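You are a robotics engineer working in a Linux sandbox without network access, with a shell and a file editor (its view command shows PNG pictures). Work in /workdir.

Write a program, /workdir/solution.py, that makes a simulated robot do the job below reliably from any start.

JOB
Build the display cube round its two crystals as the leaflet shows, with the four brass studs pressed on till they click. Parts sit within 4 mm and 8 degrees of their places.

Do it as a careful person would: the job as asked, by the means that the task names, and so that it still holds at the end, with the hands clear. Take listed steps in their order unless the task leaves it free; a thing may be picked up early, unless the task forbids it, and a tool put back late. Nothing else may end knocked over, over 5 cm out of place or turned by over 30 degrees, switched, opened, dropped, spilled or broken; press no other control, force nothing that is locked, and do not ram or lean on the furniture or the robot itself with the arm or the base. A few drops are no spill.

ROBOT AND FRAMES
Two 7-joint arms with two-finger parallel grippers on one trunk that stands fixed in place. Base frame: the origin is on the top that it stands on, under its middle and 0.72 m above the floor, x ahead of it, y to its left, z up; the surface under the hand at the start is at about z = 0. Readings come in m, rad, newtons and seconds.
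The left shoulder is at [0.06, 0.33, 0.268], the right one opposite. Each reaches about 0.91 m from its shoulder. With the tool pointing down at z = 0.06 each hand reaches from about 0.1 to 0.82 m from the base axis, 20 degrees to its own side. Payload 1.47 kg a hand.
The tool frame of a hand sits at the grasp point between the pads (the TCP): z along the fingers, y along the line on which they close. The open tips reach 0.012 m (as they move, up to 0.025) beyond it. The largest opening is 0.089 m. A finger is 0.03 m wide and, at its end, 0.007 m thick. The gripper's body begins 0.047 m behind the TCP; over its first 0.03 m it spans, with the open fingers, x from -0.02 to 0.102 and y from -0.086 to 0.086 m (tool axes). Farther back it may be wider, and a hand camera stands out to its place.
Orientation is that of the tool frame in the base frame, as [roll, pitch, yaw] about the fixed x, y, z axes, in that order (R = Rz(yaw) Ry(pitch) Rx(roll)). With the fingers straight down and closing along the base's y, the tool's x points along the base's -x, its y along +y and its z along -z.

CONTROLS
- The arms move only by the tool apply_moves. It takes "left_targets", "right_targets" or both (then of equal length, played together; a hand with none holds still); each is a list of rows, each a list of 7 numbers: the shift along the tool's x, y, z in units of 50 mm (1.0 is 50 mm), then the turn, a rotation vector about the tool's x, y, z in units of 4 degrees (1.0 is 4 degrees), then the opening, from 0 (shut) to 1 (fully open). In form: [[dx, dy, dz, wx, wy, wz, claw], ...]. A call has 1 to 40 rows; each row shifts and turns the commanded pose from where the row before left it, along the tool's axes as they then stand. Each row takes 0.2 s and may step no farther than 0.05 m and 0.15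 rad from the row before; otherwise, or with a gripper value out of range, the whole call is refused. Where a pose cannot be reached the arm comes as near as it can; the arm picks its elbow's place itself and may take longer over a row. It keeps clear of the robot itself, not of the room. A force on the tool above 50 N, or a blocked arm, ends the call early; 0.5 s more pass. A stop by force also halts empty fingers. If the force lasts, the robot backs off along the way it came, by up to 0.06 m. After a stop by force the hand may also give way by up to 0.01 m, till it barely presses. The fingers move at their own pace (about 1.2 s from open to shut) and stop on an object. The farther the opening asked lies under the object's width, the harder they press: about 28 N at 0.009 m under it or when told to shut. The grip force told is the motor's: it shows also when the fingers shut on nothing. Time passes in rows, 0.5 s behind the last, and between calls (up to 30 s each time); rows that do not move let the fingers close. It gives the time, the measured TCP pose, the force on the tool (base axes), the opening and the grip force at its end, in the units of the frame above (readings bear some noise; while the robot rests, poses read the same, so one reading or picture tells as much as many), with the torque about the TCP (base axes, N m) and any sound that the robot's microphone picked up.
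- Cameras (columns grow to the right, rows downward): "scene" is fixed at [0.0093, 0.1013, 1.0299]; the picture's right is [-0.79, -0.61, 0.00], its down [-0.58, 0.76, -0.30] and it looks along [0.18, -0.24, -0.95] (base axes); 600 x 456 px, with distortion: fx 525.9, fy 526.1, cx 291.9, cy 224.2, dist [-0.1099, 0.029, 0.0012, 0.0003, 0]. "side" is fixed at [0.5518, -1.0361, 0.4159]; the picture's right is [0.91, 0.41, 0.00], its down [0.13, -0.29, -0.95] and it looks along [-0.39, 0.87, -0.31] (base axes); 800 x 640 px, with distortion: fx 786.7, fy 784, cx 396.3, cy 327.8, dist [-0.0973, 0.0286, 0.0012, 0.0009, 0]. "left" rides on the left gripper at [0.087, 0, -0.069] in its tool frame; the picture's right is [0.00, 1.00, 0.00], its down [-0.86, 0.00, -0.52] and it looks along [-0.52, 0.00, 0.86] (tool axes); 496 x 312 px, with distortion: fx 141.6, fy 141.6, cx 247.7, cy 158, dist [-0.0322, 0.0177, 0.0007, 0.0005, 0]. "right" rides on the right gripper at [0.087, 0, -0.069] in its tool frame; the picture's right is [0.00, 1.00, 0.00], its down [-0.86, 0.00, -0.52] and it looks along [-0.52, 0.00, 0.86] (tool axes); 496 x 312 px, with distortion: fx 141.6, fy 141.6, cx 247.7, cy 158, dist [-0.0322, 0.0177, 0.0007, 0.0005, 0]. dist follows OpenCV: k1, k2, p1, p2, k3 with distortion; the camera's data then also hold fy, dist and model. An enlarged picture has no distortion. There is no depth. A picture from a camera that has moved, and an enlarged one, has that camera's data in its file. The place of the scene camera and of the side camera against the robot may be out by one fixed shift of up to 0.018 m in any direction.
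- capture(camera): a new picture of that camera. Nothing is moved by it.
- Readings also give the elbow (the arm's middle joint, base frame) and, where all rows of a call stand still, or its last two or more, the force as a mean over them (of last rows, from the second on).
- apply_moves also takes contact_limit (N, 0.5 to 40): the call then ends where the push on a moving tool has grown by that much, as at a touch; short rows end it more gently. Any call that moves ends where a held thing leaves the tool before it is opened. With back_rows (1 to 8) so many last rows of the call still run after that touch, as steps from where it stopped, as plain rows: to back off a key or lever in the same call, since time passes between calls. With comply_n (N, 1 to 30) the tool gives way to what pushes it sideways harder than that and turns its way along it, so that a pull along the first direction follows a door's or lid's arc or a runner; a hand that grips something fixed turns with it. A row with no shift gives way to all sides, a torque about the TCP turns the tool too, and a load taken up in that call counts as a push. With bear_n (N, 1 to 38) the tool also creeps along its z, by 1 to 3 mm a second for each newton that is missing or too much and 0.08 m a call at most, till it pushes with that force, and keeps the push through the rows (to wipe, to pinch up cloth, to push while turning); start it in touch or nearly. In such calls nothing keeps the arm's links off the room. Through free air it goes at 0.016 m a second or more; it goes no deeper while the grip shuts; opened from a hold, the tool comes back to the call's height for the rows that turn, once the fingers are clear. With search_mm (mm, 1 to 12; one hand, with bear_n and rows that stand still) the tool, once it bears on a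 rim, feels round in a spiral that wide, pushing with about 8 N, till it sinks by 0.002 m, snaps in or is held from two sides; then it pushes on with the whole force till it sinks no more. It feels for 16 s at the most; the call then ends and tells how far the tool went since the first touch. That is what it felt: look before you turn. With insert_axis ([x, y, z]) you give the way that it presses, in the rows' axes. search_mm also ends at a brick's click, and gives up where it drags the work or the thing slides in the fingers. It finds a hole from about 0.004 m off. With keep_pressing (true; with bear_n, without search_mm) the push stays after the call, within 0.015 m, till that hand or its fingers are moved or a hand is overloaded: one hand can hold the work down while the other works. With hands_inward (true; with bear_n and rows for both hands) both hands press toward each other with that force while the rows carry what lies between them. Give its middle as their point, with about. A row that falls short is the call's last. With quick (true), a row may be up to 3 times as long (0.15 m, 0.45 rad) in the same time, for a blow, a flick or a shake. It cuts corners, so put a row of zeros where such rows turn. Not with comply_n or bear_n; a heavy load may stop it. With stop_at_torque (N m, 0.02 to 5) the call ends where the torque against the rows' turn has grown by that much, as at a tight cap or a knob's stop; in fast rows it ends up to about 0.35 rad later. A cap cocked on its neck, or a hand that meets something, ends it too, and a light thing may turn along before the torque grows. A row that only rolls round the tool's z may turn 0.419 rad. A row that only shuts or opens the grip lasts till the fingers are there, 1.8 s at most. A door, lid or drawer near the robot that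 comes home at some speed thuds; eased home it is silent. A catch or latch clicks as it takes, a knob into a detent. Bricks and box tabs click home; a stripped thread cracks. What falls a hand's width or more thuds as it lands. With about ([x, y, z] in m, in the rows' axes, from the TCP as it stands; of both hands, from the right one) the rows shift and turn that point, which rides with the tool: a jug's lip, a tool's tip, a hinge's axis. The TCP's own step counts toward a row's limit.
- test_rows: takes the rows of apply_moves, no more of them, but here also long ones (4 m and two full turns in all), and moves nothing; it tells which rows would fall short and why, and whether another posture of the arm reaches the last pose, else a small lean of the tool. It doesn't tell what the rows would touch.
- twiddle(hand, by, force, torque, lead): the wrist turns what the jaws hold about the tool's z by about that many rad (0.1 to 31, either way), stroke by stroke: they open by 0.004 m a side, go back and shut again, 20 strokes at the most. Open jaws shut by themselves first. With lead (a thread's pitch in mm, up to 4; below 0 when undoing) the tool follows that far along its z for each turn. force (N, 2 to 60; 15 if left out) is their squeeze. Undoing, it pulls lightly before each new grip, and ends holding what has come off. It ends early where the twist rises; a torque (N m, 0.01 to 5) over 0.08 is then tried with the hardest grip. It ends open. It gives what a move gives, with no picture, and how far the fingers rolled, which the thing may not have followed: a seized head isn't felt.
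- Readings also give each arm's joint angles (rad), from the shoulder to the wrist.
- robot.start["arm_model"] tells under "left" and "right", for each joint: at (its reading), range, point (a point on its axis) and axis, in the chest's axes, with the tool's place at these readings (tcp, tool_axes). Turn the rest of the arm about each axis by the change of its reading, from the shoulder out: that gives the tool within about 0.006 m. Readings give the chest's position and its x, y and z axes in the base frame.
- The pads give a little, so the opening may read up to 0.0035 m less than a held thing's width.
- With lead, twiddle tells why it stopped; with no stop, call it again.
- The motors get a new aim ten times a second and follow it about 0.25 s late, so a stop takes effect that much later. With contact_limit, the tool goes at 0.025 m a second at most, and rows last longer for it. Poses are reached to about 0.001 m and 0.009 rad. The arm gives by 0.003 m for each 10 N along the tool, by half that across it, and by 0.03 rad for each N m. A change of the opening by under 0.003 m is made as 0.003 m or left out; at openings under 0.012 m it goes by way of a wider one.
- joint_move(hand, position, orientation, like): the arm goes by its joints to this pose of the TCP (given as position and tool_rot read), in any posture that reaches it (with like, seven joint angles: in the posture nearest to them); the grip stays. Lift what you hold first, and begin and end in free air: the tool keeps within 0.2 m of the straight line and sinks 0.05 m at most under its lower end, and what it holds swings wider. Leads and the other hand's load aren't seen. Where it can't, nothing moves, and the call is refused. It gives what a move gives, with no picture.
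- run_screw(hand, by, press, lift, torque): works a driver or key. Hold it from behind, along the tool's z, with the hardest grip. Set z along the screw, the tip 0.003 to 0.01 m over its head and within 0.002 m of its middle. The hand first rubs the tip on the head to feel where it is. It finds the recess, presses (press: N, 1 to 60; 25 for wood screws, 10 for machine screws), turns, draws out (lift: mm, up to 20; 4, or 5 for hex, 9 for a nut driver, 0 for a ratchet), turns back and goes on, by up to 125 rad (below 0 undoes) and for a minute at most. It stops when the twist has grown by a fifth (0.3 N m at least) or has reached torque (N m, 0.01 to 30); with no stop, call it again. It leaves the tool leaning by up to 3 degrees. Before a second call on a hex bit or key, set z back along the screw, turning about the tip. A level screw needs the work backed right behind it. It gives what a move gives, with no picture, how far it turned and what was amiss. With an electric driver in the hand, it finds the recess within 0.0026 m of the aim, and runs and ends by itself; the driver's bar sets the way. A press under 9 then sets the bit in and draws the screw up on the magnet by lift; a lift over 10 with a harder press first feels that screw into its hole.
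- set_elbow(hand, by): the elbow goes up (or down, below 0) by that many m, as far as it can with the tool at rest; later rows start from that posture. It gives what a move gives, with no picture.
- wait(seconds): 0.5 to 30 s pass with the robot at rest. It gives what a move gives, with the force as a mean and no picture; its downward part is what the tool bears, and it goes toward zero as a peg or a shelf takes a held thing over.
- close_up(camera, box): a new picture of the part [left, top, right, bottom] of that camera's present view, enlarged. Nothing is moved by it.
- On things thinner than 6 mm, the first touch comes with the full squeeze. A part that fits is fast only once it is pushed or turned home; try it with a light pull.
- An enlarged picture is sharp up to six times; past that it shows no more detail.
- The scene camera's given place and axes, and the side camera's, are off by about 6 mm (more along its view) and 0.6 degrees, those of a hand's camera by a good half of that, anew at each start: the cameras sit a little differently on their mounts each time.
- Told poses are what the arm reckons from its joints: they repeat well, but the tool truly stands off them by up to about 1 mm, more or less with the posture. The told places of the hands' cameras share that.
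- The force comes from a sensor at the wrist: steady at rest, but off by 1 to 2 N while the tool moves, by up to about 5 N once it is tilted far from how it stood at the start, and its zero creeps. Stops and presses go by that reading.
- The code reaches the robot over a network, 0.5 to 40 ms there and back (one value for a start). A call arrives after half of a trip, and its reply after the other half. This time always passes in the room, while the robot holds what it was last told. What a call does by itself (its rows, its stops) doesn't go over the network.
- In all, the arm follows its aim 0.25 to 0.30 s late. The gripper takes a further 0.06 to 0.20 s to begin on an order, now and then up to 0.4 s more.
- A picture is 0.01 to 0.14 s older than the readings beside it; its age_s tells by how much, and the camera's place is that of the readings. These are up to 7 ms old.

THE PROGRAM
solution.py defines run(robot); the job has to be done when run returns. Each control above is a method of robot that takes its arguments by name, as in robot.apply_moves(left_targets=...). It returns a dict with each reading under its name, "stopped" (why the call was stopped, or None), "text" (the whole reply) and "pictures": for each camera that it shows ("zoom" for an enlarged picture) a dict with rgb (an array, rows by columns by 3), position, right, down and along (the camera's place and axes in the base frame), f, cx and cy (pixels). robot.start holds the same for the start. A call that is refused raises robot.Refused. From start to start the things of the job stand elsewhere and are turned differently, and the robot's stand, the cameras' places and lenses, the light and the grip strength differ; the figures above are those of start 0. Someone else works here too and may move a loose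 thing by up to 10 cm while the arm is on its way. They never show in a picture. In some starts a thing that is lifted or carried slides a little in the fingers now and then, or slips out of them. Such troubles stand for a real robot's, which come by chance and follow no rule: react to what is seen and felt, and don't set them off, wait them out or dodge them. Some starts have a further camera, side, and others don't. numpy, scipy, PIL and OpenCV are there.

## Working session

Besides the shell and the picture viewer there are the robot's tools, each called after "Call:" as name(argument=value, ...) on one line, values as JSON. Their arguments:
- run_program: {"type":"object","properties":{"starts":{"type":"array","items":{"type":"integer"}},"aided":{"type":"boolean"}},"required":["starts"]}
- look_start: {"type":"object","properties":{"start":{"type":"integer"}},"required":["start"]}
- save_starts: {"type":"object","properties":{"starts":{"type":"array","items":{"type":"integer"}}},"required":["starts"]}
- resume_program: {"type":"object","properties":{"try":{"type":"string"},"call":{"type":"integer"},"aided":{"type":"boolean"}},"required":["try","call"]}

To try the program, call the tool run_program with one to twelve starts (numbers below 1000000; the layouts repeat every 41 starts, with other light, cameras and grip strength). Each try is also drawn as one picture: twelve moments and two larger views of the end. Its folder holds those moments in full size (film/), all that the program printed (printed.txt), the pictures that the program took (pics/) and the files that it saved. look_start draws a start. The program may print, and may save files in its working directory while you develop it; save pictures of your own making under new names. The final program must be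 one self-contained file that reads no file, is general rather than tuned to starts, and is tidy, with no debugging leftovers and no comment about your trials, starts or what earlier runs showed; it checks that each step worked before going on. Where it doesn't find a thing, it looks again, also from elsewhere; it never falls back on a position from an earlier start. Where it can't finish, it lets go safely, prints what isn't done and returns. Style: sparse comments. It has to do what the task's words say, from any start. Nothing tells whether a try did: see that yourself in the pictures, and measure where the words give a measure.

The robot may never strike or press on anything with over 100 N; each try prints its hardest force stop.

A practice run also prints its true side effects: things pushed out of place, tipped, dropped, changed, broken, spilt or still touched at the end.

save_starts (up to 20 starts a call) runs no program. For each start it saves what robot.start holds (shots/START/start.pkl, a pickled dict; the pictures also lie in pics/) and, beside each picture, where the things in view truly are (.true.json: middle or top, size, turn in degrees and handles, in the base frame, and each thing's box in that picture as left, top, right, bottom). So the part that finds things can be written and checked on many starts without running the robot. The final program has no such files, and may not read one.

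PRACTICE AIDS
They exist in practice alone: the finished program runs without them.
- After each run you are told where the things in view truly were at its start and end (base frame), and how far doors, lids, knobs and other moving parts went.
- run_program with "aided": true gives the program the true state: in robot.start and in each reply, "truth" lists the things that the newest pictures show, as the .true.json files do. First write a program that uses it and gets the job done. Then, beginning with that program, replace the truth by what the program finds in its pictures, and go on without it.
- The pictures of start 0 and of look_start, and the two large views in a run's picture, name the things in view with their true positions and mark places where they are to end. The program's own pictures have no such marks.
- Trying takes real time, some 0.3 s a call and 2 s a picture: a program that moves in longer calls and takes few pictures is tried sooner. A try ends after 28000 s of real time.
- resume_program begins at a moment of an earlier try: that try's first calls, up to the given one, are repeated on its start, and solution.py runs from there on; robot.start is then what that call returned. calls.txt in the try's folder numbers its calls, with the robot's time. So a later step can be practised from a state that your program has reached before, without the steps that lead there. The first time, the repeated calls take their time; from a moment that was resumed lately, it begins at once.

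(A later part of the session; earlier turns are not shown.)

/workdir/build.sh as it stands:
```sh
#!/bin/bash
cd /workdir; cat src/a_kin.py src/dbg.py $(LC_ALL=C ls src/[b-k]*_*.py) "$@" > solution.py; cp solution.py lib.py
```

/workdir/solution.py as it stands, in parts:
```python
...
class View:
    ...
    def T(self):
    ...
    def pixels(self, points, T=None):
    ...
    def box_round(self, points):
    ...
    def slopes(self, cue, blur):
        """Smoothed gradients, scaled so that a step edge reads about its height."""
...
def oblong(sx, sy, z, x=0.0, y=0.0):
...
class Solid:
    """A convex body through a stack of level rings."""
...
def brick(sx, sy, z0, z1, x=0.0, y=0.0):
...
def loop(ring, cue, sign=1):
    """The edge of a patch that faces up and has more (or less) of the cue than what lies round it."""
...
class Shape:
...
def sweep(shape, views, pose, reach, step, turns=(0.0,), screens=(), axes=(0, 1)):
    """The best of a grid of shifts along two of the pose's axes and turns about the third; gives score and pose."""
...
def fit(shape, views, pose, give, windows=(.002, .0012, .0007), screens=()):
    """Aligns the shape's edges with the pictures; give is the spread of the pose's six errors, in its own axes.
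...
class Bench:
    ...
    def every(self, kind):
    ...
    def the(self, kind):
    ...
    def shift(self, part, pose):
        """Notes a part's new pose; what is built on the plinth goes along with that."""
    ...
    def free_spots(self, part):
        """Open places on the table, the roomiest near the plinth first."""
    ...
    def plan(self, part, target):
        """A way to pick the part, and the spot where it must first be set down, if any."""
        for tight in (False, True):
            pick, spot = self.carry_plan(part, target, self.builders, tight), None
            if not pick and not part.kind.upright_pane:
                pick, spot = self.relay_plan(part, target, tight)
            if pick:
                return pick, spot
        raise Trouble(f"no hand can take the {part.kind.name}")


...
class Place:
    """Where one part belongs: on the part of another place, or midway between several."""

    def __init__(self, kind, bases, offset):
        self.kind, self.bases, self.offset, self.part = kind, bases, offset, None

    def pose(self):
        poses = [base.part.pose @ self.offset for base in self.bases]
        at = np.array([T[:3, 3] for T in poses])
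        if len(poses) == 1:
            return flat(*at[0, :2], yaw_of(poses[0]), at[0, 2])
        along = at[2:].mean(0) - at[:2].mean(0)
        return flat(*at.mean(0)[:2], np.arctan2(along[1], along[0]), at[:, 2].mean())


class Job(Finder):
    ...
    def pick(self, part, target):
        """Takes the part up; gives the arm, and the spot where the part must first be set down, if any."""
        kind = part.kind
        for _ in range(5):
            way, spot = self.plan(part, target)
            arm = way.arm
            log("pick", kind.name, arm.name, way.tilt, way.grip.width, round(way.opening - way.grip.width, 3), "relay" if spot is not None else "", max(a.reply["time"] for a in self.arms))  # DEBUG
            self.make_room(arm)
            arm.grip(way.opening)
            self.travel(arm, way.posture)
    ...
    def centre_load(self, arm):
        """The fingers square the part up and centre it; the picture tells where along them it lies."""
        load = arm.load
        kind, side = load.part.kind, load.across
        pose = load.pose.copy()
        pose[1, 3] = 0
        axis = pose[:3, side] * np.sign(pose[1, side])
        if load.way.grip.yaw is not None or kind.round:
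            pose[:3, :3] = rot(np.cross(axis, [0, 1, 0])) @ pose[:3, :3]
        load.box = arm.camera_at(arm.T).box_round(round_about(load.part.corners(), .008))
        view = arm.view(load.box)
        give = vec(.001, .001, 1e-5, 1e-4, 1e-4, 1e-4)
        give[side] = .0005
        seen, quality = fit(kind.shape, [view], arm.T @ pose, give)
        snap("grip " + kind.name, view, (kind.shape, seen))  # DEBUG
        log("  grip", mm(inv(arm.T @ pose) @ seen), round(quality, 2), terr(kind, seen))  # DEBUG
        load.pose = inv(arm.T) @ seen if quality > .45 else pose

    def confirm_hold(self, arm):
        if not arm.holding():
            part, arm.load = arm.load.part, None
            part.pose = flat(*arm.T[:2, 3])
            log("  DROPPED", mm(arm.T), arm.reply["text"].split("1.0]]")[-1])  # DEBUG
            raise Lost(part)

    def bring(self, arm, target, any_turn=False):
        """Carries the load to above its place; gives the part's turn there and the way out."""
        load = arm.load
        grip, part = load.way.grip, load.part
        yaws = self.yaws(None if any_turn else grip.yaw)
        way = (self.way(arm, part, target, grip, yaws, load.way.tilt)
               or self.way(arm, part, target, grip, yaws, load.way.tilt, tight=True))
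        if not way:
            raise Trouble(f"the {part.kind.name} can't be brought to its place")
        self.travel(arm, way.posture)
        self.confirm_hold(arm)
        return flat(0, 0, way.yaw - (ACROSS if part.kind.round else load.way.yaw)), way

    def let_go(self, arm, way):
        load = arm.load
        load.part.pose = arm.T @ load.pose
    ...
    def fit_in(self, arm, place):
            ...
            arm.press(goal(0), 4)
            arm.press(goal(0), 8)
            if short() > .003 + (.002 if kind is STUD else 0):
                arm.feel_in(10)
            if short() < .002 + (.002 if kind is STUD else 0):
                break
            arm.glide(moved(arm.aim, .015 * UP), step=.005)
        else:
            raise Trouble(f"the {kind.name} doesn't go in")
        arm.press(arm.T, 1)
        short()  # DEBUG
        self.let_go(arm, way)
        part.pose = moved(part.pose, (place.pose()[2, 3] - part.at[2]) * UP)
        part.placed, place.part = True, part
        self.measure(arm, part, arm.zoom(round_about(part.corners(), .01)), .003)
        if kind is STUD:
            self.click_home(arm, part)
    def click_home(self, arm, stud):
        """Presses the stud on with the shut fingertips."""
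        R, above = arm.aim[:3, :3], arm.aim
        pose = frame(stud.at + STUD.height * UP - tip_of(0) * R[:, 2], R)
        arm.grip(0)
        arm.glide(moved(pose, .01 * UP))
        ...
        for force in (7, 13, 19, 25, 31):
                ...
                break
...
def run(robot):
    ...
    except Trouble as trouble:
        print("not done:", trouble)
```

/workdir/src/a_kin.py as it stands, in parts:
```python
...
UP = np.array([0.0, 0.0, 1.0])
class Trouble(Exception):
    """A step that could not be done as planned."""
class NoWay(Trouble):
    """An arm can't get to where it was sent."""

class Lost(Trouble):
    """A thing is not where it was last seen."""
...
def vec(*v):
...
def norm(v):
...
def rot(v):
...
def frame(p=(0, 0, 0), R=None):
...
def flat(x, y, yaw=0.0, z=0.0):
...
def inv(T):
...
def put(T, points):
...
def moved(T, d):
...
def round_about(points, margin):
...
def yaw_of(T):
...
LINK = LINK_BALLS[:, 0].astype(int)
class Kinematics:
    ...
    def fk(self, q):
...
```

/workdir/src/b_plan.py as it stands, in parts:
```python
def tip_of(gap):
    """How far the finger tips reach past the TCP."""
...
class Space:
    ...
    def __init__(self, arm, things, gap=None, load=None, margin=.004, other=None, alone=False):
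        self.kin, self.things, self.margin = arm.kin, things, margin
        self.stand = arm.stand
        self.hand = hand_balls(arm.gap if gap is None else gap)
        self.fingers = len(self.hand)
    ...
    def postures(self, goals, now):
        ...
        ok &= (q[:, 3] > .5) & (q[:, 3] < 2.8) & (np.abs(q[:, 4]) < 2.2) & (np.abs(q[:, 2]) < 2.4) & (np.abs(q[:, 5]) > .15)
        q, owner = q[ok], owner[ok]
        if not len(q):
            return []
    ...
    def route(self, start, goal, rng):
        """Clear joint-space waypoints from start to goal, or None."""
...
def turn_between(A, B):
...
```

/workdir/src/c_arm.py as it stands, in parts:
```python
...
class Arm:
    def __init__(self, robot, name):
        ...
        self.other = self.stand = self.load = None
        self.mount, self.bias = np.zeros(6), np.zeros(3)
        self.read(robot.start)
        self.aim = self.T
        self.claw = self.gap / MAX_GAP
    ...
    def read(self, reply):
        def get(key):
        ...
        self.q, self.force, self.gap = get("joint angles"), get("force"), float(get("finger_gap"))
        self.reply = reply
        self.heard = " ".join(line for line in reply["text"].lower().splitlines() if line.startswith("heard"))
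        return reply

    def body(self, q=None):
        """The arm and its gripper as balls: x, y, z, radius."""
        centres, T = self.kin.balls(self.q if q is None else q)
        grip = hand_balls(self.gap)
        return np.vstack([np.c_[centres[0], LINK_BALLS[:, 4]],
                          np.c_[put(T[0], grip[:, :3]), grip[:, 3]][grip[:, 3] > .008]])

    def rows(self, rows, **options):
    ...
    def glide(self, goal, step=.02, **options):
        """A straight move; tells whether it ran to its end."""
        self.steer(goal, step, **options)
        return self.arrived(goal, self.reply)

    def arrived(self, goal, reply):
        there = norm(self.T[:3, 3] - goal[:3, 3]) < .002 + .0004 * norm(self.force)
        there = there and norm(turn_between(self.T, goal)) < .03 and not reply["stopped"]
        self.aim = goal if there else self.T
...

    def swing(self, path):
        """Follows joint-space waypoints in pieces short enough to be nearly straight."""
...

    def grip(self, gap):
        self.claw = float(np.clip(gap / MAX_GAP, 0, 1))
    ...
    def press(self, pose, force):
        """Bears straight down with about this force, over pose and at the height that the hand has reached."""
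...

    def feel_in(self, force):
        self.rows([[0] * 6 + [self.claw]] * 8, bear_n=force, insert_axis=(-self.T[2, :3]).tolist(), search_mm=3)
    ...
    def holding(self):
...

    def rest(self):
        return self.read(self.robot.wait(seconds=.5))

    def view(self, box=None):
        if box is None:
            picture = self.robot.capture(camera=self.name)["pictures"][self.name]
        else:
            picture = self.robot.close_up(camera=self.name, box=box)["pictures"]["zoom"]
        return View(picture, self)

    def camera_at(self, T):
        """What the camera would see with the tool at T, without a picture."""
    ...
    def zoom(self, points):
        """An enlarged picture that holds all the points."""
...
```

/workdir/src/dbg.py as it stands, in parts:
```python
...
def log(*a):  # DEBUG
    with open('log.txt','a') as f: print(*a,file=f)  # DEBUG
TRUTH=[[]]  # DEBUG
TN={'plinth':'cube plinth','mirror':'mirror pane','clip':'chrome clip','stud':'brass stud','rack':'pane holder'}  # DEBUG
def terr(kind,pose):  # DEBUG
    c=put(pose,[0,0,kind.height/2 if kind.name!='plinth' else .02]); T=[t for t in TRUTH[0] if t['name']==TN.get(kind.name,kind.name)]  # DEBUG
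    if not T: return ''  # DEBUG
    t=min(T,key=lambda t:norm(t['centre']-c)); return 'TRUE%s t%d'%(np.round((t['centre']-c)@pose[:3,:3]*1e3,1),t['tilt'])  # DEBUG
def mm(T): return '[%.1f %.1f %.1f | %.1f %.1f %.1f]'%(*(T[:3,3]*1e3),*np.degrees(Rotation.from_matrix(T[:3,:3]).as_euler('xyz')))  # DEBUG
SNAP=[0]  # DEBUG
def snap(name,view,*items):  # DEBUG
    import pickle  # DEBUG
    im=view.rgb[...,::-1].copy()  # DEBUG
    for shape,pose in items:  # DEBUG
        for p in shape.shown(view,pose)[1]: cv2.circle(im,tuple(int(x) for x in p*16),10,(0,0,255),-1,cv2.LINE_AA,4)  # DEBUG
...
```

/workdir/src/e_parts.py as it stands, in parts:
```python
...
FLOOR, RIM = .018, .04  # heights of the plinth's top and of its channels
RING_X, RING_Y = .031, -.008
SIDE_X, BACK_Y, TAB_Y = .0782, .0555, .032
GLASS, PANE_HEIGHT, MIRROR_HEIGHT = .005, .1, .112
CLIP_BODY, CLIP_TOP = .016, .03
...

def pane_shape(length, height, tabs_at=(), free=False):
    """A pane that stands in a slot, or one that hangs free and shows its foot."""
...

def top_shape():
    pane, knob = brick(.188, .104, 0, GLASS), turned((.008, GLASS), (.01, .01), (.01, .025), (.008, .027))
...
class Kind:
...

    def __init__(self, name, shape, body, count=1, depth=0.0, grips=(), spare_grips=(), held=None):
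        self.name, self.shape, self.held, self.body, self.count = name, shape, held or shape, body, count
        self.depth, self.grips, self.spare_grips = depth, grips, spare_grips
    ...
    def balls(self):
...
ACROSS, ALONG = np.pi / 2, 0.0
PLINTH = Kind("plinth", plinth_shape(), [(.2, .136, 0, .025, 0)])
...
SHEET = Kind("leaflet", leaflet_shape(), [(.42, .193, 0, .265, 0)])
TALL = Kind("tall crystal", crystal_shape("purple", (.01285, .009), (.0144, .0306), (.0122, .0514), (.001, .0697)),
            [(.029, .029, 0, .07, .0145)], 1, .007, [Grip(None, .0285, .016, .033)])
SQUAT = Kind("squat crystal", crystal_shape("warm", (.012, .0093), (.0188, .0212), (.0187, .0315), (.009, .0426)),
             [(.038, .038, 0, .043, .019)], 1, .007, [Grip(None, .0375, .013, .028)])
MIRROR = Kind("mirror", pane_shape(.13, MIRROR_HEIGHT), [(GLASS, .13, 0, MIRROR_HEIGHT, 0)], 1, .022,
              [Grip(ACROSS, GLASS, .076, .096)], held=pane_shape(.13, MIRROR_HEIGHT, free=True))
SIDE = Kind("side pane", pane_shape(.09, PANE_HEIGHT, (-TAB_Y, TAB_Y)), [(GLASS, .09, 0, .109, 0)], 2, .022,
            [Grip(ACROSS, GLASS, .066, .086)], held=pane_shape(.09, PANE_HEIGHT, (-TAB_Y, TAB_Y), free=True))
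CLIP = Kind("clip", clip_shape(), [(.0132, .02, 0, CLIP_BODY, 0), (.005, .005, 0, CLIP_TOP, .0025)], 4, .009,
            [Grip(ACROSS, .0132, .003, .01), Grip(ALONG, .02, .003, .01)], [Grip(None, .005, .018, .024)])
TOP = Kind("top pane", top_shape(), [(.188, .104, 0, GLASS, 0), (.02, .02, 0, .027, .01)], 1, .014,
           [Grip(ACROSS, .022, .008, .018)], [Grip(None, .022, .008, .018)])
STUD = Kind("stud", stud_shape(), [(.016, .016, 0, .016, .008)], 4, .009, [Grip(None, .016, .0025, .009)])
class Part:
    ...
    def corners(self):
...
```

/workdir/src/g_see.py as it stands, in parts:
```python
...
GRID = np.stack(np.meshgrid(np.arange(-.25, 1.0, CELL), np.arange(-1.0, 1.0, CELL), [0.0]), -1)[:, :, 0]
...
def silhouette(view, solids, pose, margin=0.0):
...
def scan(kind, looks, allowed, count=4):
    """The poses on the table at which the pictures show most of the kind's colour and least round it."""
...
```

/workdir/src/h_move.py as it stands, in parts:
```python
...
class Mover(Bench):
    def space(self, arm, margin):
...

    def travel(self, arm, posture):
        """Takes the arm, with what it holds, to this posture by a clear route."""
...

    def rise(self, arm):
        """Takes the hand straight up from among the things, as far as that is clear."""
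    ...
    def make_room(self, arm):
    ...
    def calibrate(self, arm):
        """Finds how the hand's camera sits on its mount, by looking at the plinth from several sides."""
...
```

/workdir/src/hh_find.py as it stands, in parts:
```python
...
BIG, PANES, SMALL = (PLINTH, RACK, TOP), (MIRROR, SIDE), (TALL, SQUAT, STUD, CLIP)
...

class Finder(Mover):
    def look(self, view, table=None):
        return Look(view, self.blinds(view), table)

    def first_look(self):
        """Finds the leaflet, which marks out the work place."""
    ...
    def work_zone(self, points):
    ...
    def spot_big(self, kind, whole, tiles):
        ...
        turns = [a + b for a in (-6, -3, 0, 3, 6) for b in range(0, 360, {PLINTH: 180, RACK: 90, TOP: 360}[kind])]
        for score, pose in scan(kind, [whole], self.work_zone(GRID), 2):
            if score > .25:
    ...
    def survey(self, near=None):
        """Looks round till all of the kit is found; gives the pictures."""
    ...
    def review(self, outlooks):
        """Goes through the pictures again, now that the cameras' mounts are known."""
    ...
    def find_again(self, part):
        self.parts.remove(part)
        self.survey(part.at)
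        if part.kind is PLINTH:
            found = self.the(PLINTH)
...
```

```bash
cd /workdir; cp src/i_job.py src/old_job.txt; python3 - <<'EOF'
s=open('src/e_parts.py').read()
a=s.index('def pane_shape'); b=s.index('def top_shape')
s=s[:a]+'''def pane_shape(length, height, tabs_at=()):
    tabs = [Solid(oblong(GLASS, .012, height, y=y), oblong(GLASS, .012, .1076, y=y), oblong(.003, .01, .1088, y=y))
            for y in tabs_at]
    pane = brick(GLASS, length, .024, height)
    edges = [e for tab in tabs for e in tab.edges("teal", lowest=1)]
    edges += loop(pane.rings[1], "teal") + pane.edges("teal", lowest=2)
    return Shape(tabs, edges, .002, [pane]) if tabs else Shape([pane], edges, .0025)


def foot_shape(kind):
    pane = brick(GLASS, kind.body[0][1], 0, PANE_HEIGHT)
    return Shape([pane], pane.edges("teal"), .004, least=12)


'''+s[b:]
s=s.replace(", spare_grips=(), held=None):",", spare_grips=()):").replace("self.name, self.shape, self.held, self.body, self.count = name, shape, held or shape, body, count","self.name, self.shape, self.body, self.count = name, shape, body, count")
s=s.replace(", held=pane_shape(.13, MIRROR_HEIGHT, free=True))",")").replace(", held=pane_shape(.09, PANE_HEIGHT, (-TAB_Y, TAB_Y), free=True))",")")
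open('src/e_parts.py','w').write(s)

s=open('src/g_see.py').read()
s+='''

def slide_between(shape, pose, before, after):
    """How far a held part has sunk between two pictures from the hand, and how alike they then are."""
    v, u = np.nonzero(silhouette(before, shape.solids, pose, .0008))
    if len(v) < 50:
        return 0.0, 0.0
    eye, middle, rays = before.T[:3, 3], put(pose, shape.solids[0].rings.mean((0, 1))), before.rays(np.c_[u, v])
    points = eye + rays * np.clip((middle[2] - eye[2]) / rays[:, 2], 0, 1.3 * norm(middle - eye))[:, None]
    old, new = (np.sqrt(norm(view.slopes("any", 1.5)[1])) for view in (before, after))
    slides, alike = np.arange(-.006, .0141, .00025), []
    for slide in slides:
        x, y = before.pixels(points - slide * UP).round().clip(0, before.size - 1).astype(int).T
        alike.append(np.corrcoef(old[v, u], new[y, x])[0, 1])
    best = np.argmax(np.nan_to_num(alike) - 12 * np.abs(slides))
    return slides[best], alike[best]
'''
open('src/g_see.py','w').write(s)

s=open('src/c_arm.py').read()
s=s.replace('''        self.mount, self.bias = np.zeros(6), np.zeros(3)
''','''        self.mount, self.bias = np.zeros(6), np.zeros(3)
        self.shunned, self.heard = [], ""
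''')
s=s.replace('''        self.reply = reply
        self.heard = " ".join(line for line in reply["text"].lower().splitlines() if line.startswith("heard"))
        return reply
''','''        self.reply = reply
        return self.listen(reply)

    def listen(self, reply):
        self.heard += "".join(line for line in reply["text"].lower().splitlines() if line.startswith("heard"))
        [log("   ", line) for line in reply["text"].splitlines() if line.startswith("heard")]  # DEBUG
        return reply

    def stands(self, posture):
        return norm(np.diff(self.kin.balls([self.q, posture])[0][:, LINK > 2], axis=0)).max() < .05
''')
a=s.index('    def swing'); b=s.index('    def grip(')
s=s[:a]+'''    def swing(self, path, space):
        """Follows joint-space waypoints in pieces short enough to be nearly straight; tells whether it arrived."""
        for a, b in zip(path, path[1:]):
            for n in range(1, 12):
                q = np.linspace(a, b, 2 * n + 1)
                p = self.kin.fk(q)[:, :3, 3]
                if norm(p[1::2] - (p[:-1:2] + p[2::2]) / 2).max() < .025 and np.abs(b - a)[:6].max() / n < 1:
                    break
            for like in q[2::2]:
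                goal = self.kin.fk(like)
                try:
                    self.read(self.robot.joint_move(
                        hand=self.name, position=goal[:3, 3].tolist(), like=like.tolist(),
                        orientation=Rotation.from_matrix(goal[:3, :3]).as_euler("xyz").tolist()))
                except self.robot.Refused as refusal:
                    log("REFUSED", refusal, self.q, like)  # DEBUG
                    if space.slide(self.q, goal) is None:
                        return False
                    self.glide(moved(goal, -self.bias))
                if not self.arrived(moved(goal, -self.bias)) or not self.stands(like):
                    log("SWING OFF", self.reply["stopped"], like, self.q)  # DEBUG
                    return False
        return True

'''+s[b:]
s=s.replace("return self.arrived(goal, self.reply)","return self.arrived(goal)").replace("def arrived(self, goal, reply):","def arrived(self, goal):").replace('''.03 and not reply["stopped"]''','''.03 and not self.reply["stopped"]''')
s=s.replace('''    def feel_in(''','''    def bear_down(self, pose, force):
        """Presses till the hand sinks no farther."""
        for _ in range(9):
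            height = self.T[2, 3]
            self.press(pose, force)
            if height - self.T[2, 3] < .0005:
                break

    def feel_in(''')
a=s.index('    def rest(self)'); b=s.index('    def camera_at')
s=s[:a]+'''    def view(self, box=None):
        if box is None:
            return View(self.listen(self.robot.capture(camera=self.name))["pictures"][self.name], self)
        return View(self.listen(self.robot.close_up(camera=self.name, box=box))["pictures"]["zoom"], self)

'''+s[b:]
open('src/c_arm.py','w').write(s)

s=open('src/b_plan.py').read()
s=s.replace("        self.stand = arm.stand\n","        self.stand, self.shunned = arm.stand, arm.shunned\n")
s=s.replace('''        q, owner = q[ok], owner[ok]
''','''        for posture in self.shunned:
            ok &= np.abs(q - posture).max(1) > .3
        q, owner = q[ok], owner[ok]
''')
open('src/b_plan.py','w').write(s)

s=open('src/h_move.py').read()
a=s.index('    def travel'); b=s.index('    def rise')
s=s[:a]+'''    def confirm_hold(self, arm):
        if arm.load and not arm.holding():
            part, arm.load = arm.load.part, None
            part.pose = flat(*arm.T[:2, 3])
            log("  DROPPED", part.kind.name, mm(arm.T), arm.reply["stopped"])  # DEBUG
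            raise Lost(part)

    def travel(self, arm, posture):
        """Takes the arm, with what it holds, to this posture by a clear route."""
        for _ in range(4):
            path = (self.space(arm, .012).route(arm.q, posture, self.rng)
                    or self.space(arm, .006).route(arm.q, posture, self.rng))
            if path is None:
                break
            there = arm.swing(path, self.space(arm, .006))
            self.confirm_hold(arm)
            if there:
                return
        arm.shunned.append(posture)
        raise NoWay(f"the {arm.name} arm finds no way")

'''+s[b:]
open('src/h_move.py','w').write(s)

s=open('src/hh_find.py').read()
s=s.replace("        for score, pose in scan(kind, [whole], self.work_zone(GRID), 2):","        last = [(.5, self.lost.pose)] if self.lost and self.lost.kind is kind else []\n        for score, pose in scan(kind, [whole], self.work_zone(GRID), 2) + last:")
s=s.replace('''class Finder(Mover):
''','''class Finder(Mover):
    lost = None

''')
s=s.replace('''        self.parts.remove(part)
        self.survey(part.at)''','''        self.parts.remove(part)
        self.lost = part
        self.survey(part.at)''')
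s+='''
    def prepare(self):
        self.first_look()
        for _ in range(4):
            self.parts, self.builders = [self.the(SHEET)], []
            outlooks = self.survey()
            log("surveyed", *[(p.kind.name[:2], terr(p.kind, p.pose)) for p in self.parts])  # DEBUG
            try:
                for arm in self.arms:
                    self.calibrate(arm)
            except (Lost, NoWay) as trouble:
                log("LOST", trouble)  # DEBUG
                continue
            self.review(outlooks)
            log("reviewed", *[(p.kind.name[:2], terr(p.kind, p.pose)) for p in self.parts])  # DEBUG
            return
        raise Trouble("the plinth can't be measured")
'''
open('src/hh_find.py','w').write(s)

s=open('src/dbg.py').read()
s=s.replace("TRUTH=[[]]  # DEBUG",'''TRUTH=[[]]  # DEBUG
class Spy:  # DEBUG
    def __init__(s,robot): s.robot=robot; s.note(robot.start)  # DEBUG
    def note(s,r):  # DEBUG
        th=r.get('truth',[]); th=[t for v in th.values() for t in v] if isinstance(th,dict) else th  # DEBUG
        TRUTH[0]=th+[o for o in TRUTH[0] if not any(t['name']==o['name'] and norm(vec(*t['centre'])-o['centre'])<.012 for t in th)][:40]; return r  # DEBUG
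    def __getattr__(s,n): return getattr(s.robot,n)  # DEBUG
    def close_up(s,**k): return s.note(s.robot.close_up(**k))  # DEBUG
    def capture(s,**k): return s.note(s.robot.capture(**k))  # DEBUG
def tell(robot,name):  # DEBUG
    th=[t for c in ('scene','left','right') for t in robot.capture(camera=c).get('truth',[]) if t['name']==TN.get(name,name)]  # DEBUG
    log('  TRUTH',name,sorted({(tuple(t['centre']),t['tilt']) for t in th}))  # DEBUG''')
open('src/dbg.py','w').write(s)
EOF
cat > src/i_job.py <<'EOF'


# ---------------------------------------------------------------- handling parts

class Load:
    def __init__(self, part, way, pose):
        self.part, self.way, self.pose, self.home = part, way, pose, part.pose
        self.across = 1 if way.grip.yaw == ALONG else 0  # the part's axis along which the fingers close
        self.box = self.view = self.taken = None  # its picture and pose when it was taken
        self.slide = 0.0


class Handler(Finder):
    def sight(self, arm, part):
        """Measures a loose part from where the hand is; tells whether it is there."""
        kind = part.kind
        view = arm.zoom(round_about(part.corners(), .012))
        turns = [0] if kind.round else np.radians(np.arange(-90, 90, 7.5) if kind is CLIP else [-4, -2, 0, 2, 4])
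        reach, give = .012, (.003, .003, 1e-5, 1e-4, 1e-4, 1e-4 if kind.round else .06)
        if kind.upright_pane:
            reach, give = (.01, 0), (.003, 1e-4, 1e-5, 1e-4, .02, .06)
        score, pose = sweep(kind.shape, [view], part.pose, reach, .001, turns)
        pose, quality = fit(kind.shape, [view], pose, give)
        snap("sight " + kind.name, view, (kind.shape, pose))  # DEBUG
        log("  sight", kind.name, mm(pose), "off", mm(inv(part.pose) @ pose), round(score, 2), round(quality, 2), terr(kind, pose))  # DEBUG
        if quality > .45:
            part.pose = pose
        return quality > .45

    def pick(self, part, target):
        """Takes the part up; gives the arm, and the spot where the part must first be set down, if any."""
        kind = part.kind
        for _ in range(5):
            way, spot = self.plan(part, target)
            arm = way.arm
            log("pick", kind.name, arm.name, way.tilt, way.grip.width, round(way.opening - way.grip.width, 3), "relay" if spot is not None else "", max(a.reply["time"] for a in self.arms))  # DEBUG
            self.make_room(arm)
            arm.grip(way.opening)
            self.travel(arm, way.posture)
            planned = part.pose
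            if not self.sight(arm, part):
                arm.shunned.append(way.posture)
                raise Lost(part)
            if norm(planned[:3, 3] - part.at) < .004 and norm(turn_between(planned, part.pose)) < .08:
                break
        goal = part.pose @ way.tool
        outside = moved(goal, way.away)
        if arm.glide(outside) and arm.glide(goal, contact_limit=6):
            arm.grip(0)
            if kind.round:
                part.pose = part.pose @ flat(0, 0, way.yaw - ACROSS)
            arm.load = Load(part, way, inv(arm.T) @ part.pose)
        log("  gap", arm.gap, arm.force, mm(inv(goal) @ arm.T), arm.reply["stopped"])  # DEBUG
        if not (arm.load and arm.holding()):
            arm.load = None
            arm.shunned.append(way.posture)
            arm.grip(way.opening)
            arm.glide(outside)
            raise Lost(part)
        self.centre_load(arm)
        arm.glide(outside, step=.012)
        log("  lifted", arm.gap, arm.force, arm.reply["stopped"])  # DEBUG
        self.confirm_hold(arm)
        return arm, spot

    def centre_load(self, arm):
        """The fingers square the part up and centre it; the picture tells where along them it lies."""
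        load = arm.load
        kind, side = load.part.kind, load.across
        pose = load.pose.copy()
        pose[1, 3] = 0
        axis = pose[:3, side] * np.sign(pose[1, side])
        if load.way.grip.yaw is not None or kind.round:
            pose[:3, :3] = rot(np.cross(axis, [0, 1, 0])) @ pose[:3, :3]
        load.box = arm.camera_at(arm.T).box_round(round_about(load.part.corners(), .008))
        load.view = arm.view(load.box)
        give = vec(.001, 1e-5 if kind.upright_pane else .001, 1e-5, 1e-4, 1e-4, 1e-4)
        give[side] = .0005
        seen, quality = fit(kind.shape, [load.view], arm.T @ pose, give)
        snap("grip " + kind.name, load.view, (kind.shape, seen))  # DEBUG
        log("  grip", mm(inv(arm.T @ pose) @ seen), round(quality, 2), terr(kind, seen))  # DEBUG
        load.pose = inv(arm.T) @ seen if quality > .45 else pose
        load.taken = arm.T @ load.pose

    def check_load(self, arm):
        """Notes how far the part has slid in the fingers."""
        self.confirm_hold(arm)
        load = arm.load
        view = arm.view(load.box)
        slide, alike = slide_between(load.part.kind.shape, load.taken, load.view, view)
        if alike > .3:
            load.pose = inv(arm.T) @ moved(arm.T @ load.pose, (load.slide - slide) * UP)
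            load.slide = slide
        snap("load " + load.part.kind.name, view, (load.part.kind.shape, arm.T @ load.pose))  # DEBUG
        log("  load", round(slide * 1e3, 1), round(alike, 2), arm.gap, terr(load.part.kind, arm.T @ load.pose))  # DEBUG

    def check_foot(self, arm):
        """Measures the foot of a pane that hangs from the fingers."""
        kind, pose = arm.load.part.kind, arm.T @ arm.load.pose
        shape, ends = foot_shape(kind), put(pose, np.outer([-.5, .5], [0, kind.body[0][1], 0]))
        view = arm.zoom(ends[[np.argmin(norm(ends - put(arm.T, arm.eye[:3, 3])))]])
        _, seen = sweep(shape, [view], pose, (.001, .009), .0005)
        seen, quality = fit(shape, [view], seen, (.0005, .002, 1e-5, 1e-5, 1e-5, 1e-5), (.001, .0007))
        snap("foot " + kind.name, view, (shape, seen))  # DEBUG
        log("  foot", mm(inv(pose) @ seen), round(quality, 2), terr(kind, seen))  # DEBUG
        if quality > .5:
            arm.load.pose = inv(arm.T) @ seen

    def bring(self, arm, target, any_turn=False):
        """Carries the load to above its place; gives the part's turn there and the way out."""
        load = arm.load
        grip, part = load.way.grip, load.part
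        self.make_room(arm)
        yaws = self.yaws(None if any_turn else grip.yaw)
        way = (self.way(arm, part, target, grip, yaws, load.way.tilt)
               or self.way(arm, part, target, grip, yaws, load.way.tilt, tight=True))
        if not way:
            raise Stuck(f"the {part.kind.name} can't be brought to its place")
        self.travel(arm, way.posture)
        return flat(0, 0, way.yaw - (ACROSS if part.kind.round else load.way.yaw)), way

    def let_go(self, arm, way):
        load = arm.load
        arm.press(arm.T, 1)
        self.confirm_hold(arm)
        load.part.pose = arm.T @ load.pose
        arm.grip(way.opening)
        arm.load = None
        arm.glide(moved(arm.aim, way.away), step=.012)

    def set_down(self, arm, spot):
        part = arm.load.part
        turn, way = self.bring(arm, spot, any_turn=not part.kind.upright_pane)
        self.check_load(arm)
        goal = spot @ turn @ inv(arm.load.pose)
        arm.glide(moved(goal, (.026 if part.kind.upright_pane else .008) * UP))
        arm.glide(moved(goal, -.005 * UP), step=.001, contact_limit=3)
        log("  set down", mm(inv(spot @ turn) @ arm.T @ arm.load.pose), arm.force, arm.reply["stopped"])  # DEBUG
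        self.let_go(arm, way)
        part.pose = flat(*part.at[:2], yaw_of(part.pose), spot[2, 3])

    def put_aside(self, arm):
        """Sets the load down again: a pane in its slot, anything else on an open spot or where it came from."""
        load = arm.load
        for spot in ([] if load.part.kind.upright_pane else self.free_spots(load.part)) + [load.home]:
            try:
                return self.set_down(arm, spot)
            except (Stuck, NoWay):
                continue
        raise Trouble(f"there is nowhere to put the {load.part.kind.name}")


# ---------------------------------------------------------------- the job

class Place:
    """Where one part belongs: on the part of another place, or midway between several."""

    def __init__(self, kind, bases, offset):
        self.kind, self.bases, self.offset, self.part = kind, bases, offset, None

    def pose(self):
        poses = [base.part.pose @ self.offset for base in self.bases]
        at = np.array([T[:3, 3] for T in poses])
        if len(poses) == 1:
            return flat(*at[0, :2], yaw_of(poses[0]), at[0, 2])
        along = at[2:].mean(0) - at[:2].mean(0)
        return flat(*at.mean(0)[:2], np.arctan2(along[1], along[0]), at[:, 2].mean())


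class Job(Handler):
    def __init__(self, robot):
        super().__init__(robot)
        self.ground = ground = Place(PLINTH, [], None)
        sides = [Place(SIDE, [ground], flat(x, 0, 0, FLOOR)) for x in (-SIDE_X, SIDE_X)]
        clips = [Place(CLIP, [side], flat(0, y, 0, PANE_HEIGHT)) for side in sides for y in (-TAB_Y, TAB_Y)]
        self.places = [Place(TALL, [ground], flat(-RING_X, RING_Y, 0, FLOOR)),
                       Place(SQUAT, [ground], flat(RING_X, RING_Y, 0, FLOOR)),
                       Place(MIRROR, [ground], flat(0, BACK_Y, np.pi / 2, FLOOR)), *sides, *clips,
                       Place(TOP, clips, flat(0, 0, 0, CLIP_BODY)),
                       *[Place(STUD, [clip], flat(0, 0, 0, CLIP_BODY + GLASS)) for clip in clips]]

    def screens(self, arm, without=None):
        found = [(s, p.pose) for p in self.parts if p.placed and p is not without for s in p.kind.shape.solids]
        if arm.load and arm.load.part is not without:
            found += [(s, arm.T @ arm.load.pose) for s in arm.load.part.kind.shape.solids]
        return found

    def measure(self, arm, part, view, reach):
        """Measures the plinth, or a part that is already on it; tells whether it was seen."""
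        kind, screens, windows = part.kind, self.screens(arm, part), (.0015, .001, .0007)
        give = {PLINTH: vec(.001, .001, 1e-5, 1e-5, 1e-5, .005), SIDE: vec(.0005, .001, 1e-5, 1e-5, .015, .005),
                CLIP: vec(.002, .002, 1e-5, 1e-5, 1e-5, .02), TOP: vec(.002, .002, .001, .005, .005, .01)
                }.get(kind, vec(.001, .001, .001, .01, .01, 1e-5 if kind.round else .01))
        if kind.upright_pane and abs(put(inv(part.pose), view.T[:3, 3])[0]) < .03:
            give[1], reach = 1e-5, (reach, 0)
        pose, quality = fit(kind.shape, [view], part.pose, give, windows, screens)
        _, start = sweep(kind.shape, [view], part.pose, reach, .001, screens=screens)
        other, merit = fit(kind.shape, [view], start, give, windows, screens)
        if merit > quality + .12:
            pose, quality = other, merit
        snap("measure " + kind.name, view, (kind.shape, pose))  # DEBUG
        log("  measure", kind.name, mm(inv(self.the(PLINTH).pose) @ pose), round(quality, 2), terr(kind, pose))  # DEBUG
        if quality > .4:
            self.shift(part, pose)
        return quality > .4

    def fit_in(self, arm, place):
        part, plinth = arm.load.part, self.the(PLINTH)
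        kind = part.kind
        turn, way = self.bring(arm, place.pose())
        if not self.measure(arm, plinth, arm.zoom(plinth.corners()), .006):
            arm.shunned.append(way.posture)
            raise Lost(plinth)
        play = .0035 if kind is STUD else .002
        arm.heard = ""

        def goal(height):
            return moved(place.pose() @ flat(*aside) @ turn @ inv(arm.load.pose), height * UP)

        def short():
            self.confirm_hold(arm)
            log("  at", mm(inv(place.pose() @ turn) @ arm.T @ arm.load.pose), arm.force, arm.gap)  # DEBUG
            if (arm.T @ arm.load.pose)[2, 3] - place.pose()[2, 3] > play:
                self.check_load(arm)
            return (arm.T @ arm.load.pose)[2, 3] - place.pose()[2, 3]

        for aside in .0013 * vec([0, 0], [0, 0], [0, 1], [0, -1], [1, 0], [-1, 0], [1, 1], [-1, -1], [1, -1], [-1, 1]):
            arm.glide(goal(kind.depth + .018), step=.012)
            self.check_load(arm)
            if kind.upright_pane:
                self.check_foot(arm)
            view = arm.zoom(round_about(np.vstack([base.part.corners() for base in place.bases]), .005))
            for base in place.bases:
                self.measure(arm, base.part, view, .003)
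            arm.glide(goal(kind.depth + .004), step=.006)
            arm.glide(goal(-.003), step=.001, contact_limit=3)
            if short() < kind.depth - .002 or kind in SMALL:
                arm.bear_down(goal(0), 4)
                arm.bear_down(goal(0), 7)
                if short() > play + .001 and kind in SMALL:
                    arm.feel_in(10)
                if short() < play:
                    break
            log("  MISSED")  # DEBUG
            arm.glide(moved(arm.aim, .015 * UP), step=.005)
        else:
            arm.glide(goal(kind.lift), step=.012)
            raise Stuck(f"the {kind.name} doesn't go in")
        self.let_go(arm, way)
        part.pose = moved(part.pose, (place.pose()[2, 3] - part.at[2]) * UP)
        self.measure(arm, part, arm.zoom(round_about(part.corners(), .01)), .003)
        if kind is STUD:
            self.click_home(arm, part)
        part.placed, place.part = True, part

    def click_home(self, arm, stud):
        """Presses the stud on with the shut fingertips."""
        R, above = arm.aim[:3, :3], arm.aim
        for _ in range(2):
            if "snap" in arm.heard:
                return
            pose = frame(stud.at + STUD.height * UP - tip_of(0) * R[:, 2], R)
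            arm.grip(0)
            arm.glide(moved(pose, .012 * UP))
            arm.glide(moved(pose, -.004 * UP), step=.002, contact_limit=4)
            log("  touch", mm(inv(pose) @ arm.T), arm.force)  # DEBUG
            for force in (7, 13, 19, 25, 31, 36):
                arm.press(pose, force)
                log("  press", force, mm(inv(pose) @ arm.T), arm.force)  # DEBUG
                if "snap" in arm.heard:
                    break
            arm.press(pose, 1)
            arm.glide(above)
            arm.grip(.04)
            self.measure(arm, stud, arm.zoom(round_about(stud.corners(), .01)), .003)
        if "snap" not in arm.heard:
            raise Stuck("the stud doesn't click")

    def install(self, place):
        arm = next((a for a in self.arms if a.load), None)
        for _ in range(3):
            if arm is None:
                loose = [p for p in self.every(place.kind) if not p.placed]
                arm, spot = self.pick(min(loose, key=lambda p: norm(p.at - place.pose()[:3, 3])), place.pose())
                if spot is not None:
                    self.set_down(arm, spot)
                    arm = None
        if arm:
            self.fit_in(arm, place)

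    def recover(self, trouble):
        if isinstance(trouble, Lost):
            tell(self.robot, trouble.part.kind.name)  # DEBUG
            self.find_again(trouble.part)
        elif isinstance(trouble, Stuck):
            for arm in self.arms:
                if arm.load:
                    self.put_aside(arm)

    def build(self):
        self.prepare()
        self.ground.part = self.the(PLINTH)
        for place in self.places:
            trouble = None
            for _ in range(8):
                try:
                    self.recover(trouble)
                    self.install(place)
                    trouble = None
                except (Lost, Stuck, NoWay) as new:
                    log("LOST" if isinstance(new, Lost) else "TROUBLE", new)  # DEBUG
                    trouble = new
                if place.part:
                    break
            else:
                raise trouble or Trouble(f"the {place.kind.name} doesn't get to its place")

    def stand_back(self):
        """Sets down what a hand still holds and takes both hands away."""
        for arm in sorted(self.arms, key=lambda a: a.load is None):
            try:
                if arm.load:
                    self.put_aside(arm)
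                self.rise(arm)
                self.make_room(arm.other)
            except Trouble as trouble:
                print(trouble)


def run(robot):
    robot = Spy(robot)  # DEBUG
    job = Job(robot)
    try:
        job.build()
    except (Trouble, robot.Refused) as trouble:
        print("stopped:", trouble)
    job.stand_back()
    left = [place.kind.name for place in job.places if place.part is None]
    print("not done: " + ", ".join(left) if left else "the cube is built")
EOF
python3 - <<'EOF'
s=open('/workdir/src/a_kin.py').read()
s=s.replace('''class Lost(Trouble):''','''class Stuck(Trouble):
    """A part can't be put in its place as it is held."""


class Lost(Trouble):''')
open('/workdir/src/a_kin.py','w').write(s)
EOF
./build.sh; python3 -c "import lib"; python3 -m pyflakes solution.py 2>/dev/null | head
```

```text
(no output)
```

Call:
run_program(starts=[3,5,8,2], aided=true)

```text
start 3: the program ran to its end; ended at 746 s after 546 calls; force stops 0; side effects: none; picture: runs/017_start3/film.png
truly, at the start (base frame, m): cube plinth middle [0.341, 0.237, 0.02], turned -92.0 degrees; tall crystal middle [0.454, 0.252, 0.035], turned -127.0 degrees; squat crystal middle [0.46, 0.403, 0.022], turned -169.0 degrees; mirror pane middle [0.355, 0.514, 0.066], turned -76.0 degrees; side pane middle [0.2, 0.517, 0.065], turned -76.0 degrees; side pane middle [0.219, 0.439, 0.065], turned -76.0 degrees; chrome clip middle [0.22, 0.236, 0.015], turned -114.0 degrees; chrome clip middle [0.387, -0.211, 0.015], turned -85.0 degrees; chrome clip middle [0.242, 0.024, 0.015], turned 18.0 degrees; chrome clip middle [0.245, -0.108, 0.015], turned 27.0 degrees; top pane middle [0.375, 0.012, 0.014], turned 76.0 degrees;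 brass stud middle [0.195, 0.317, 0.008], turned -159.0 degrees; brass stud middle [0.217, -0.041, 0.008], turned 168.0 degrees; brass stud middle [0.236, 0.072, 0.008], turned -24.0 degrees; brass stud middle [0.05, 0.059, 0.008], turned 111.0 degrees; pane holder middle [0.258, 0.49, 0.014], turned -76.0 degrees
truly, at the end (base frame, m): cube plinth middle [0.341, 0.237, 0.02], turned -92.0 degrees; tall crystal middle [0.333, 0.268, 0.053], turned 140.0 degrees; squat crystal middle [0.332, 0.206, 0.04], turned 73.0 degrees; mirror pane middle [0.396, 0.235, 0.074], turned -92.0 degrees; side pane middle [0.338, 0.158, 0.073], turned 88.0 degrees; side pane middle [0.343, 0.315, 0.073], turned -92.0 degrees; chrome clip middle [0.312, 0.316, 0.133], turned 88.0 degrees; chrome clip middle [0.306, 0.159, 0.133], turned -91.0 degrees; chrome clip middle [0.376, 0.314, 0.133], turned 88.0 degrees; chrome clip middle [0.37, 0.157, 0.133], turned 88.0 degrees; top pane middle [0.341, 0.237, 0.148], turned 88.0 degrees; brass stud middle [0.312, 0.316, 0.147], turned -165.0 degrees; brass stud middle [0.37, 0.157, 0.147], turned 164.0 degrees; brass stud middle [0.376, 0.314, 0.147], turned 66.0 degrees; brass stud middle [0.306, 0.159, 0.147], turned -11.0 degrees; short branch middle [0.232, -0.652, 0.037], turned -90.0 degrees
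the cube is built

start 5: the program ran to its end; ended at 790 s after 564 calls; force stops 0; side effects: none; picture: runs/017_start5/film.png
truly, at the start (base frame, m): cube plinth middle [0.312, 0.212, 0.02], turned -90.0 degrees; tall crystal middle [0.089, 0.151, 0.035], turned -127.0 degrees; squat crystal middle [0.437, 0.278, 0.022], turned -115.0 degrees; mirror pane middle [0.381, 0.443, 0.066], turned -103.0 degrees; side pane middle [0.244, 0.516, 0.065], turned -103.0 degrees; side pane middle [0.226, 0.438, 0.065], turned -103.0 degrees; chrome clip middle [0.304, 0.067, 0.015], turned -100.0 degrees; chrome clip middle [0.424, 0.222, 0.015], turned -7.0 degrees; chrome clip middle [0.256, 0.072, 0.015], turned -38.0 degrees; chrome clip middle [0.089, -0.178, 0.015], turned -126.0 degrees; top pane middle [0.364, -0.081, 0.014], turned 107.0 degrees; brass stud middle [0.138, -0.109, 0.008], turned 41.0 degrees; brass stud middle [0.176, 0.125, 0.008], turned 27.0 degrees; brass stud middle [0.205, 0.035, 0.008], turned 30.0 degrees; brass stud middle [0.371, 0.085, 0.008], turned 97.0 degrees; display cube leaflet middle [0.584, 0.176, 0.133], turned -91.0 degrees
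truly, at the end (base frame, m): cube plinth middle [0.312, 0.212, 0.02], turned -90.0 degrees; tall crystal middle [0.304, 0.242, 0.053], turned -158.0 degrees; squat crystal middle [0.304, 0.181, 0.04], turned 43.0 degrees; mirror pane middle [0.368, 0.212, 0.074], turned -90.0 degrees; side pane middle [0.311, 0.134, 0.073], turned -90.0 degrees; side pane middle [0.312, 0.29, 0.073], turned -90.0 degrees; chrome clip middle [0.279, 0.134, 0.133], turned -90.0 degrees; chrome clip middle [0.344, 0.29, 0.133], turned 90.0 degrees; chrome clip middle [0.28, 0.29, 0.133], turned 90.0 degrees; chrome clip middle [0.343, 0.134, 0.133], turned 90.0 degrees; top pane middle [0.31, 0.211, 0.148], turned 90.0 degrees; brass stud middle [0.343, 0.134, 0.147], turned 101.0 degrees; brass stud middle [0.28, 0.29, 0.147], turned 26.0 degrees; brass stud middle [0.279, 0.134, 0.147], turned 29.0 degrees; brass stud middle [0.344, 0.29, 0.147], turned 98.0 degrees; short branch middle [0.232, -0.652, 0.037], turned -90.0 degrees
the cube is built

start 8: the program ran to its end; ended at 799 s after 629 calls; force stops 0; side effects: none; picture: runs/017_start8/film.png
truly, at the start (base frame, m): cube plinth middle [0.284, -0.089, 0.02], turned 178.0 degrees; tall crystal middle [0.443, -0.042, 0.035], turned -73.0 degrees; squat crystal middle [0.168, 0.076, 0.022], turned -18.0 degrees; mirror pane middle [0.446, 0.113, 0.066], turned -90.0 degrees; side pane middle [0.297, 0.154, 0.065], turned -90.0 degrees; side pane middle [0.296, 0.074, 0.065], turned -90.0 degrees; chrome clip middle [0.395, -0.193, 0.015], turned -146.0 degrees; chrome clip middle [0.113, -0.13, 0.015], turned 93.0 degrees; chrome clip middle [0.212, -0.231, 0.015], turned -127.0 degrees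; chrome clip middle [0.26, -0.197, 0.015], turned 116.0 degrees; top pane middle [0.386, -0.365, 0.014], turned -89.0 degrees; brass stud middle [0.113, -0.448, 0.008], turned -137.0 degrees; brass stud middle [0.209, -0.319, 0.008], turned 87.0 degrees; brass stud middle [0.195, -0.52, 0.008], turned 64.0 degrees; brass stud middle [0.295, -0.349, 0.008], turned -139.0 degrees; display cube leaflet middle [0.596, -0.1, 0.133], turned -90.0 degrees
truly, at the end (base frame, m): cube plinth middle [0.284, -0.089, 0.02], turned 178.0 degrees; tall crystal middle [0.314, -0.082, 0.053], turned -106.0 degrees; squat crystal middle [0.253, -0.08, 0.04], turned -20.0 degrees; mirror pane middle [0.281, -0.145, 0.074], turned 178.0 degrees; side pane middle [0.205, -0.086, 0.073], turned -2.0 degrees; side pane middle [0.361, -0.092, 0.073], turned -2.0 degrees; chrome clip middle [0.36, -0.124, 0.133], turned 178.0 degrees; chrome clip middle [0.204, -0.118, 0.133], turned 178.0 degrees; chrome clip middle [0.207, -0.055, 0.133], turned 178.0 degrees; chrome clip middle [0.363, -0.06, 0.133], turned 178.0 degrees; top pane middle [0.284, -0.089, 0.148], turned -2.0 degrees; brass stud middle [0.204, -0.118, 0.147], turned -168.0 degrees; brass stud middle [0.363, -0.06, 0.147], turned 56.0 degrees; brass stud middle [0.207, -0.055, 0.147], turned -179.0 degrees; brass stud middle [0.36, -0.124, 0.147], turned -112.0 degrees
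the cube is built

start 2: the program ran to its end; ended at 633 s after 550 calls; force stops 0; side effects: none; picture: runs/017_start2/film.png
truly, at the start (base frame, m): cube plinth middle [0.314, -0.094, 0.02], turned -88.0 degrees; tall crystal middle [0.444, 0.029, 0.035], turned 174.0 degrees; squat crystal middle [0.428, -0.202, 0.022], turned 88.0 degrees; mirror pane middle [0.419, 0.167, 0.066], turned -94.0 degrees; side pane middle [0.272, 0.219, 0.065], turned -94.0 degrees; side pane middle [0.266, 0.139, 0.065], turned -94.0 degrees; chrome clip middle [0.289, -0.228, 0.015], turned -150.0 degrees; chrome clip middle [0.286, -0.313, 0.015], turned -169.0 degrees; chrome clip middle [0.173, -0.099, 0.015], turned -174.0 degrees; chrome clip middle [0.268, -0.431, 0.015], turned -39.0 degrees; top pane middle [0.419, -0.372, 0.014], turned 88.0 degrees; brass stud middle [0.102, -0.06, 0.008], turned -44.0 degrees; brass stud middle [0.022, -0.217, 0.008], turned 159.0 degrees; brass stud middle [0.066, -0.12, 0.008], turned -167.0 degrees; brass stud middle [0.223, -0.249, 0.008], turned -24.0 degrees; display cube leaflet middle [0.596, -0.1, 0.133], turned -90.0 degrees
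truly, at the end (base frame, m): cube plinth middle [0.313, -0.087, 0.02], turned -87.0 degrees; tall crystal middle [0.304, -0.057, 0.053], turned 176.0 degrees; squat crystal middle [0.306, -0.12, 0.04], turned 61.0 degrees; mirror pane middle [0.368, -0.082, 0.084], turned -87.0 degrees; side pane middle [0.318, -0.165, 0.073], turned -87.0 degrees; side pane middle [0.309, -0.009, 0.073], turned -87.0 degrees; chrome clip middle [0.343, -0.213, 0.007], turned 19.0 degrees; chrome clip middle [0.286, -0.313, 0.015], turned -169.0 degrees; chrome clip middle [0.277, -0.011, 0.133], turned -87.0 degrees; chrome clip middle [0.268, -0.431, 0.015], turned -39.0 degrees; top pane middle [0.419, -0.372, 0.014], turned 88.0 degrees; brass stud middle [0.102, -0.06, 0.008], turned -44.0 degrees; brass stud middle [0.022, -0.217, 0.008], turned 159.0 degrees; brass stud middle [0.066, -0.12, 0.008], turned -167.0 degrees; brass stud middle [0.223, -0.249, 0.008], turned -24.0 degrees
stopped: can't find the clip
not done: clip, clip, clip, top pane, stud, stud, stud, stud
```

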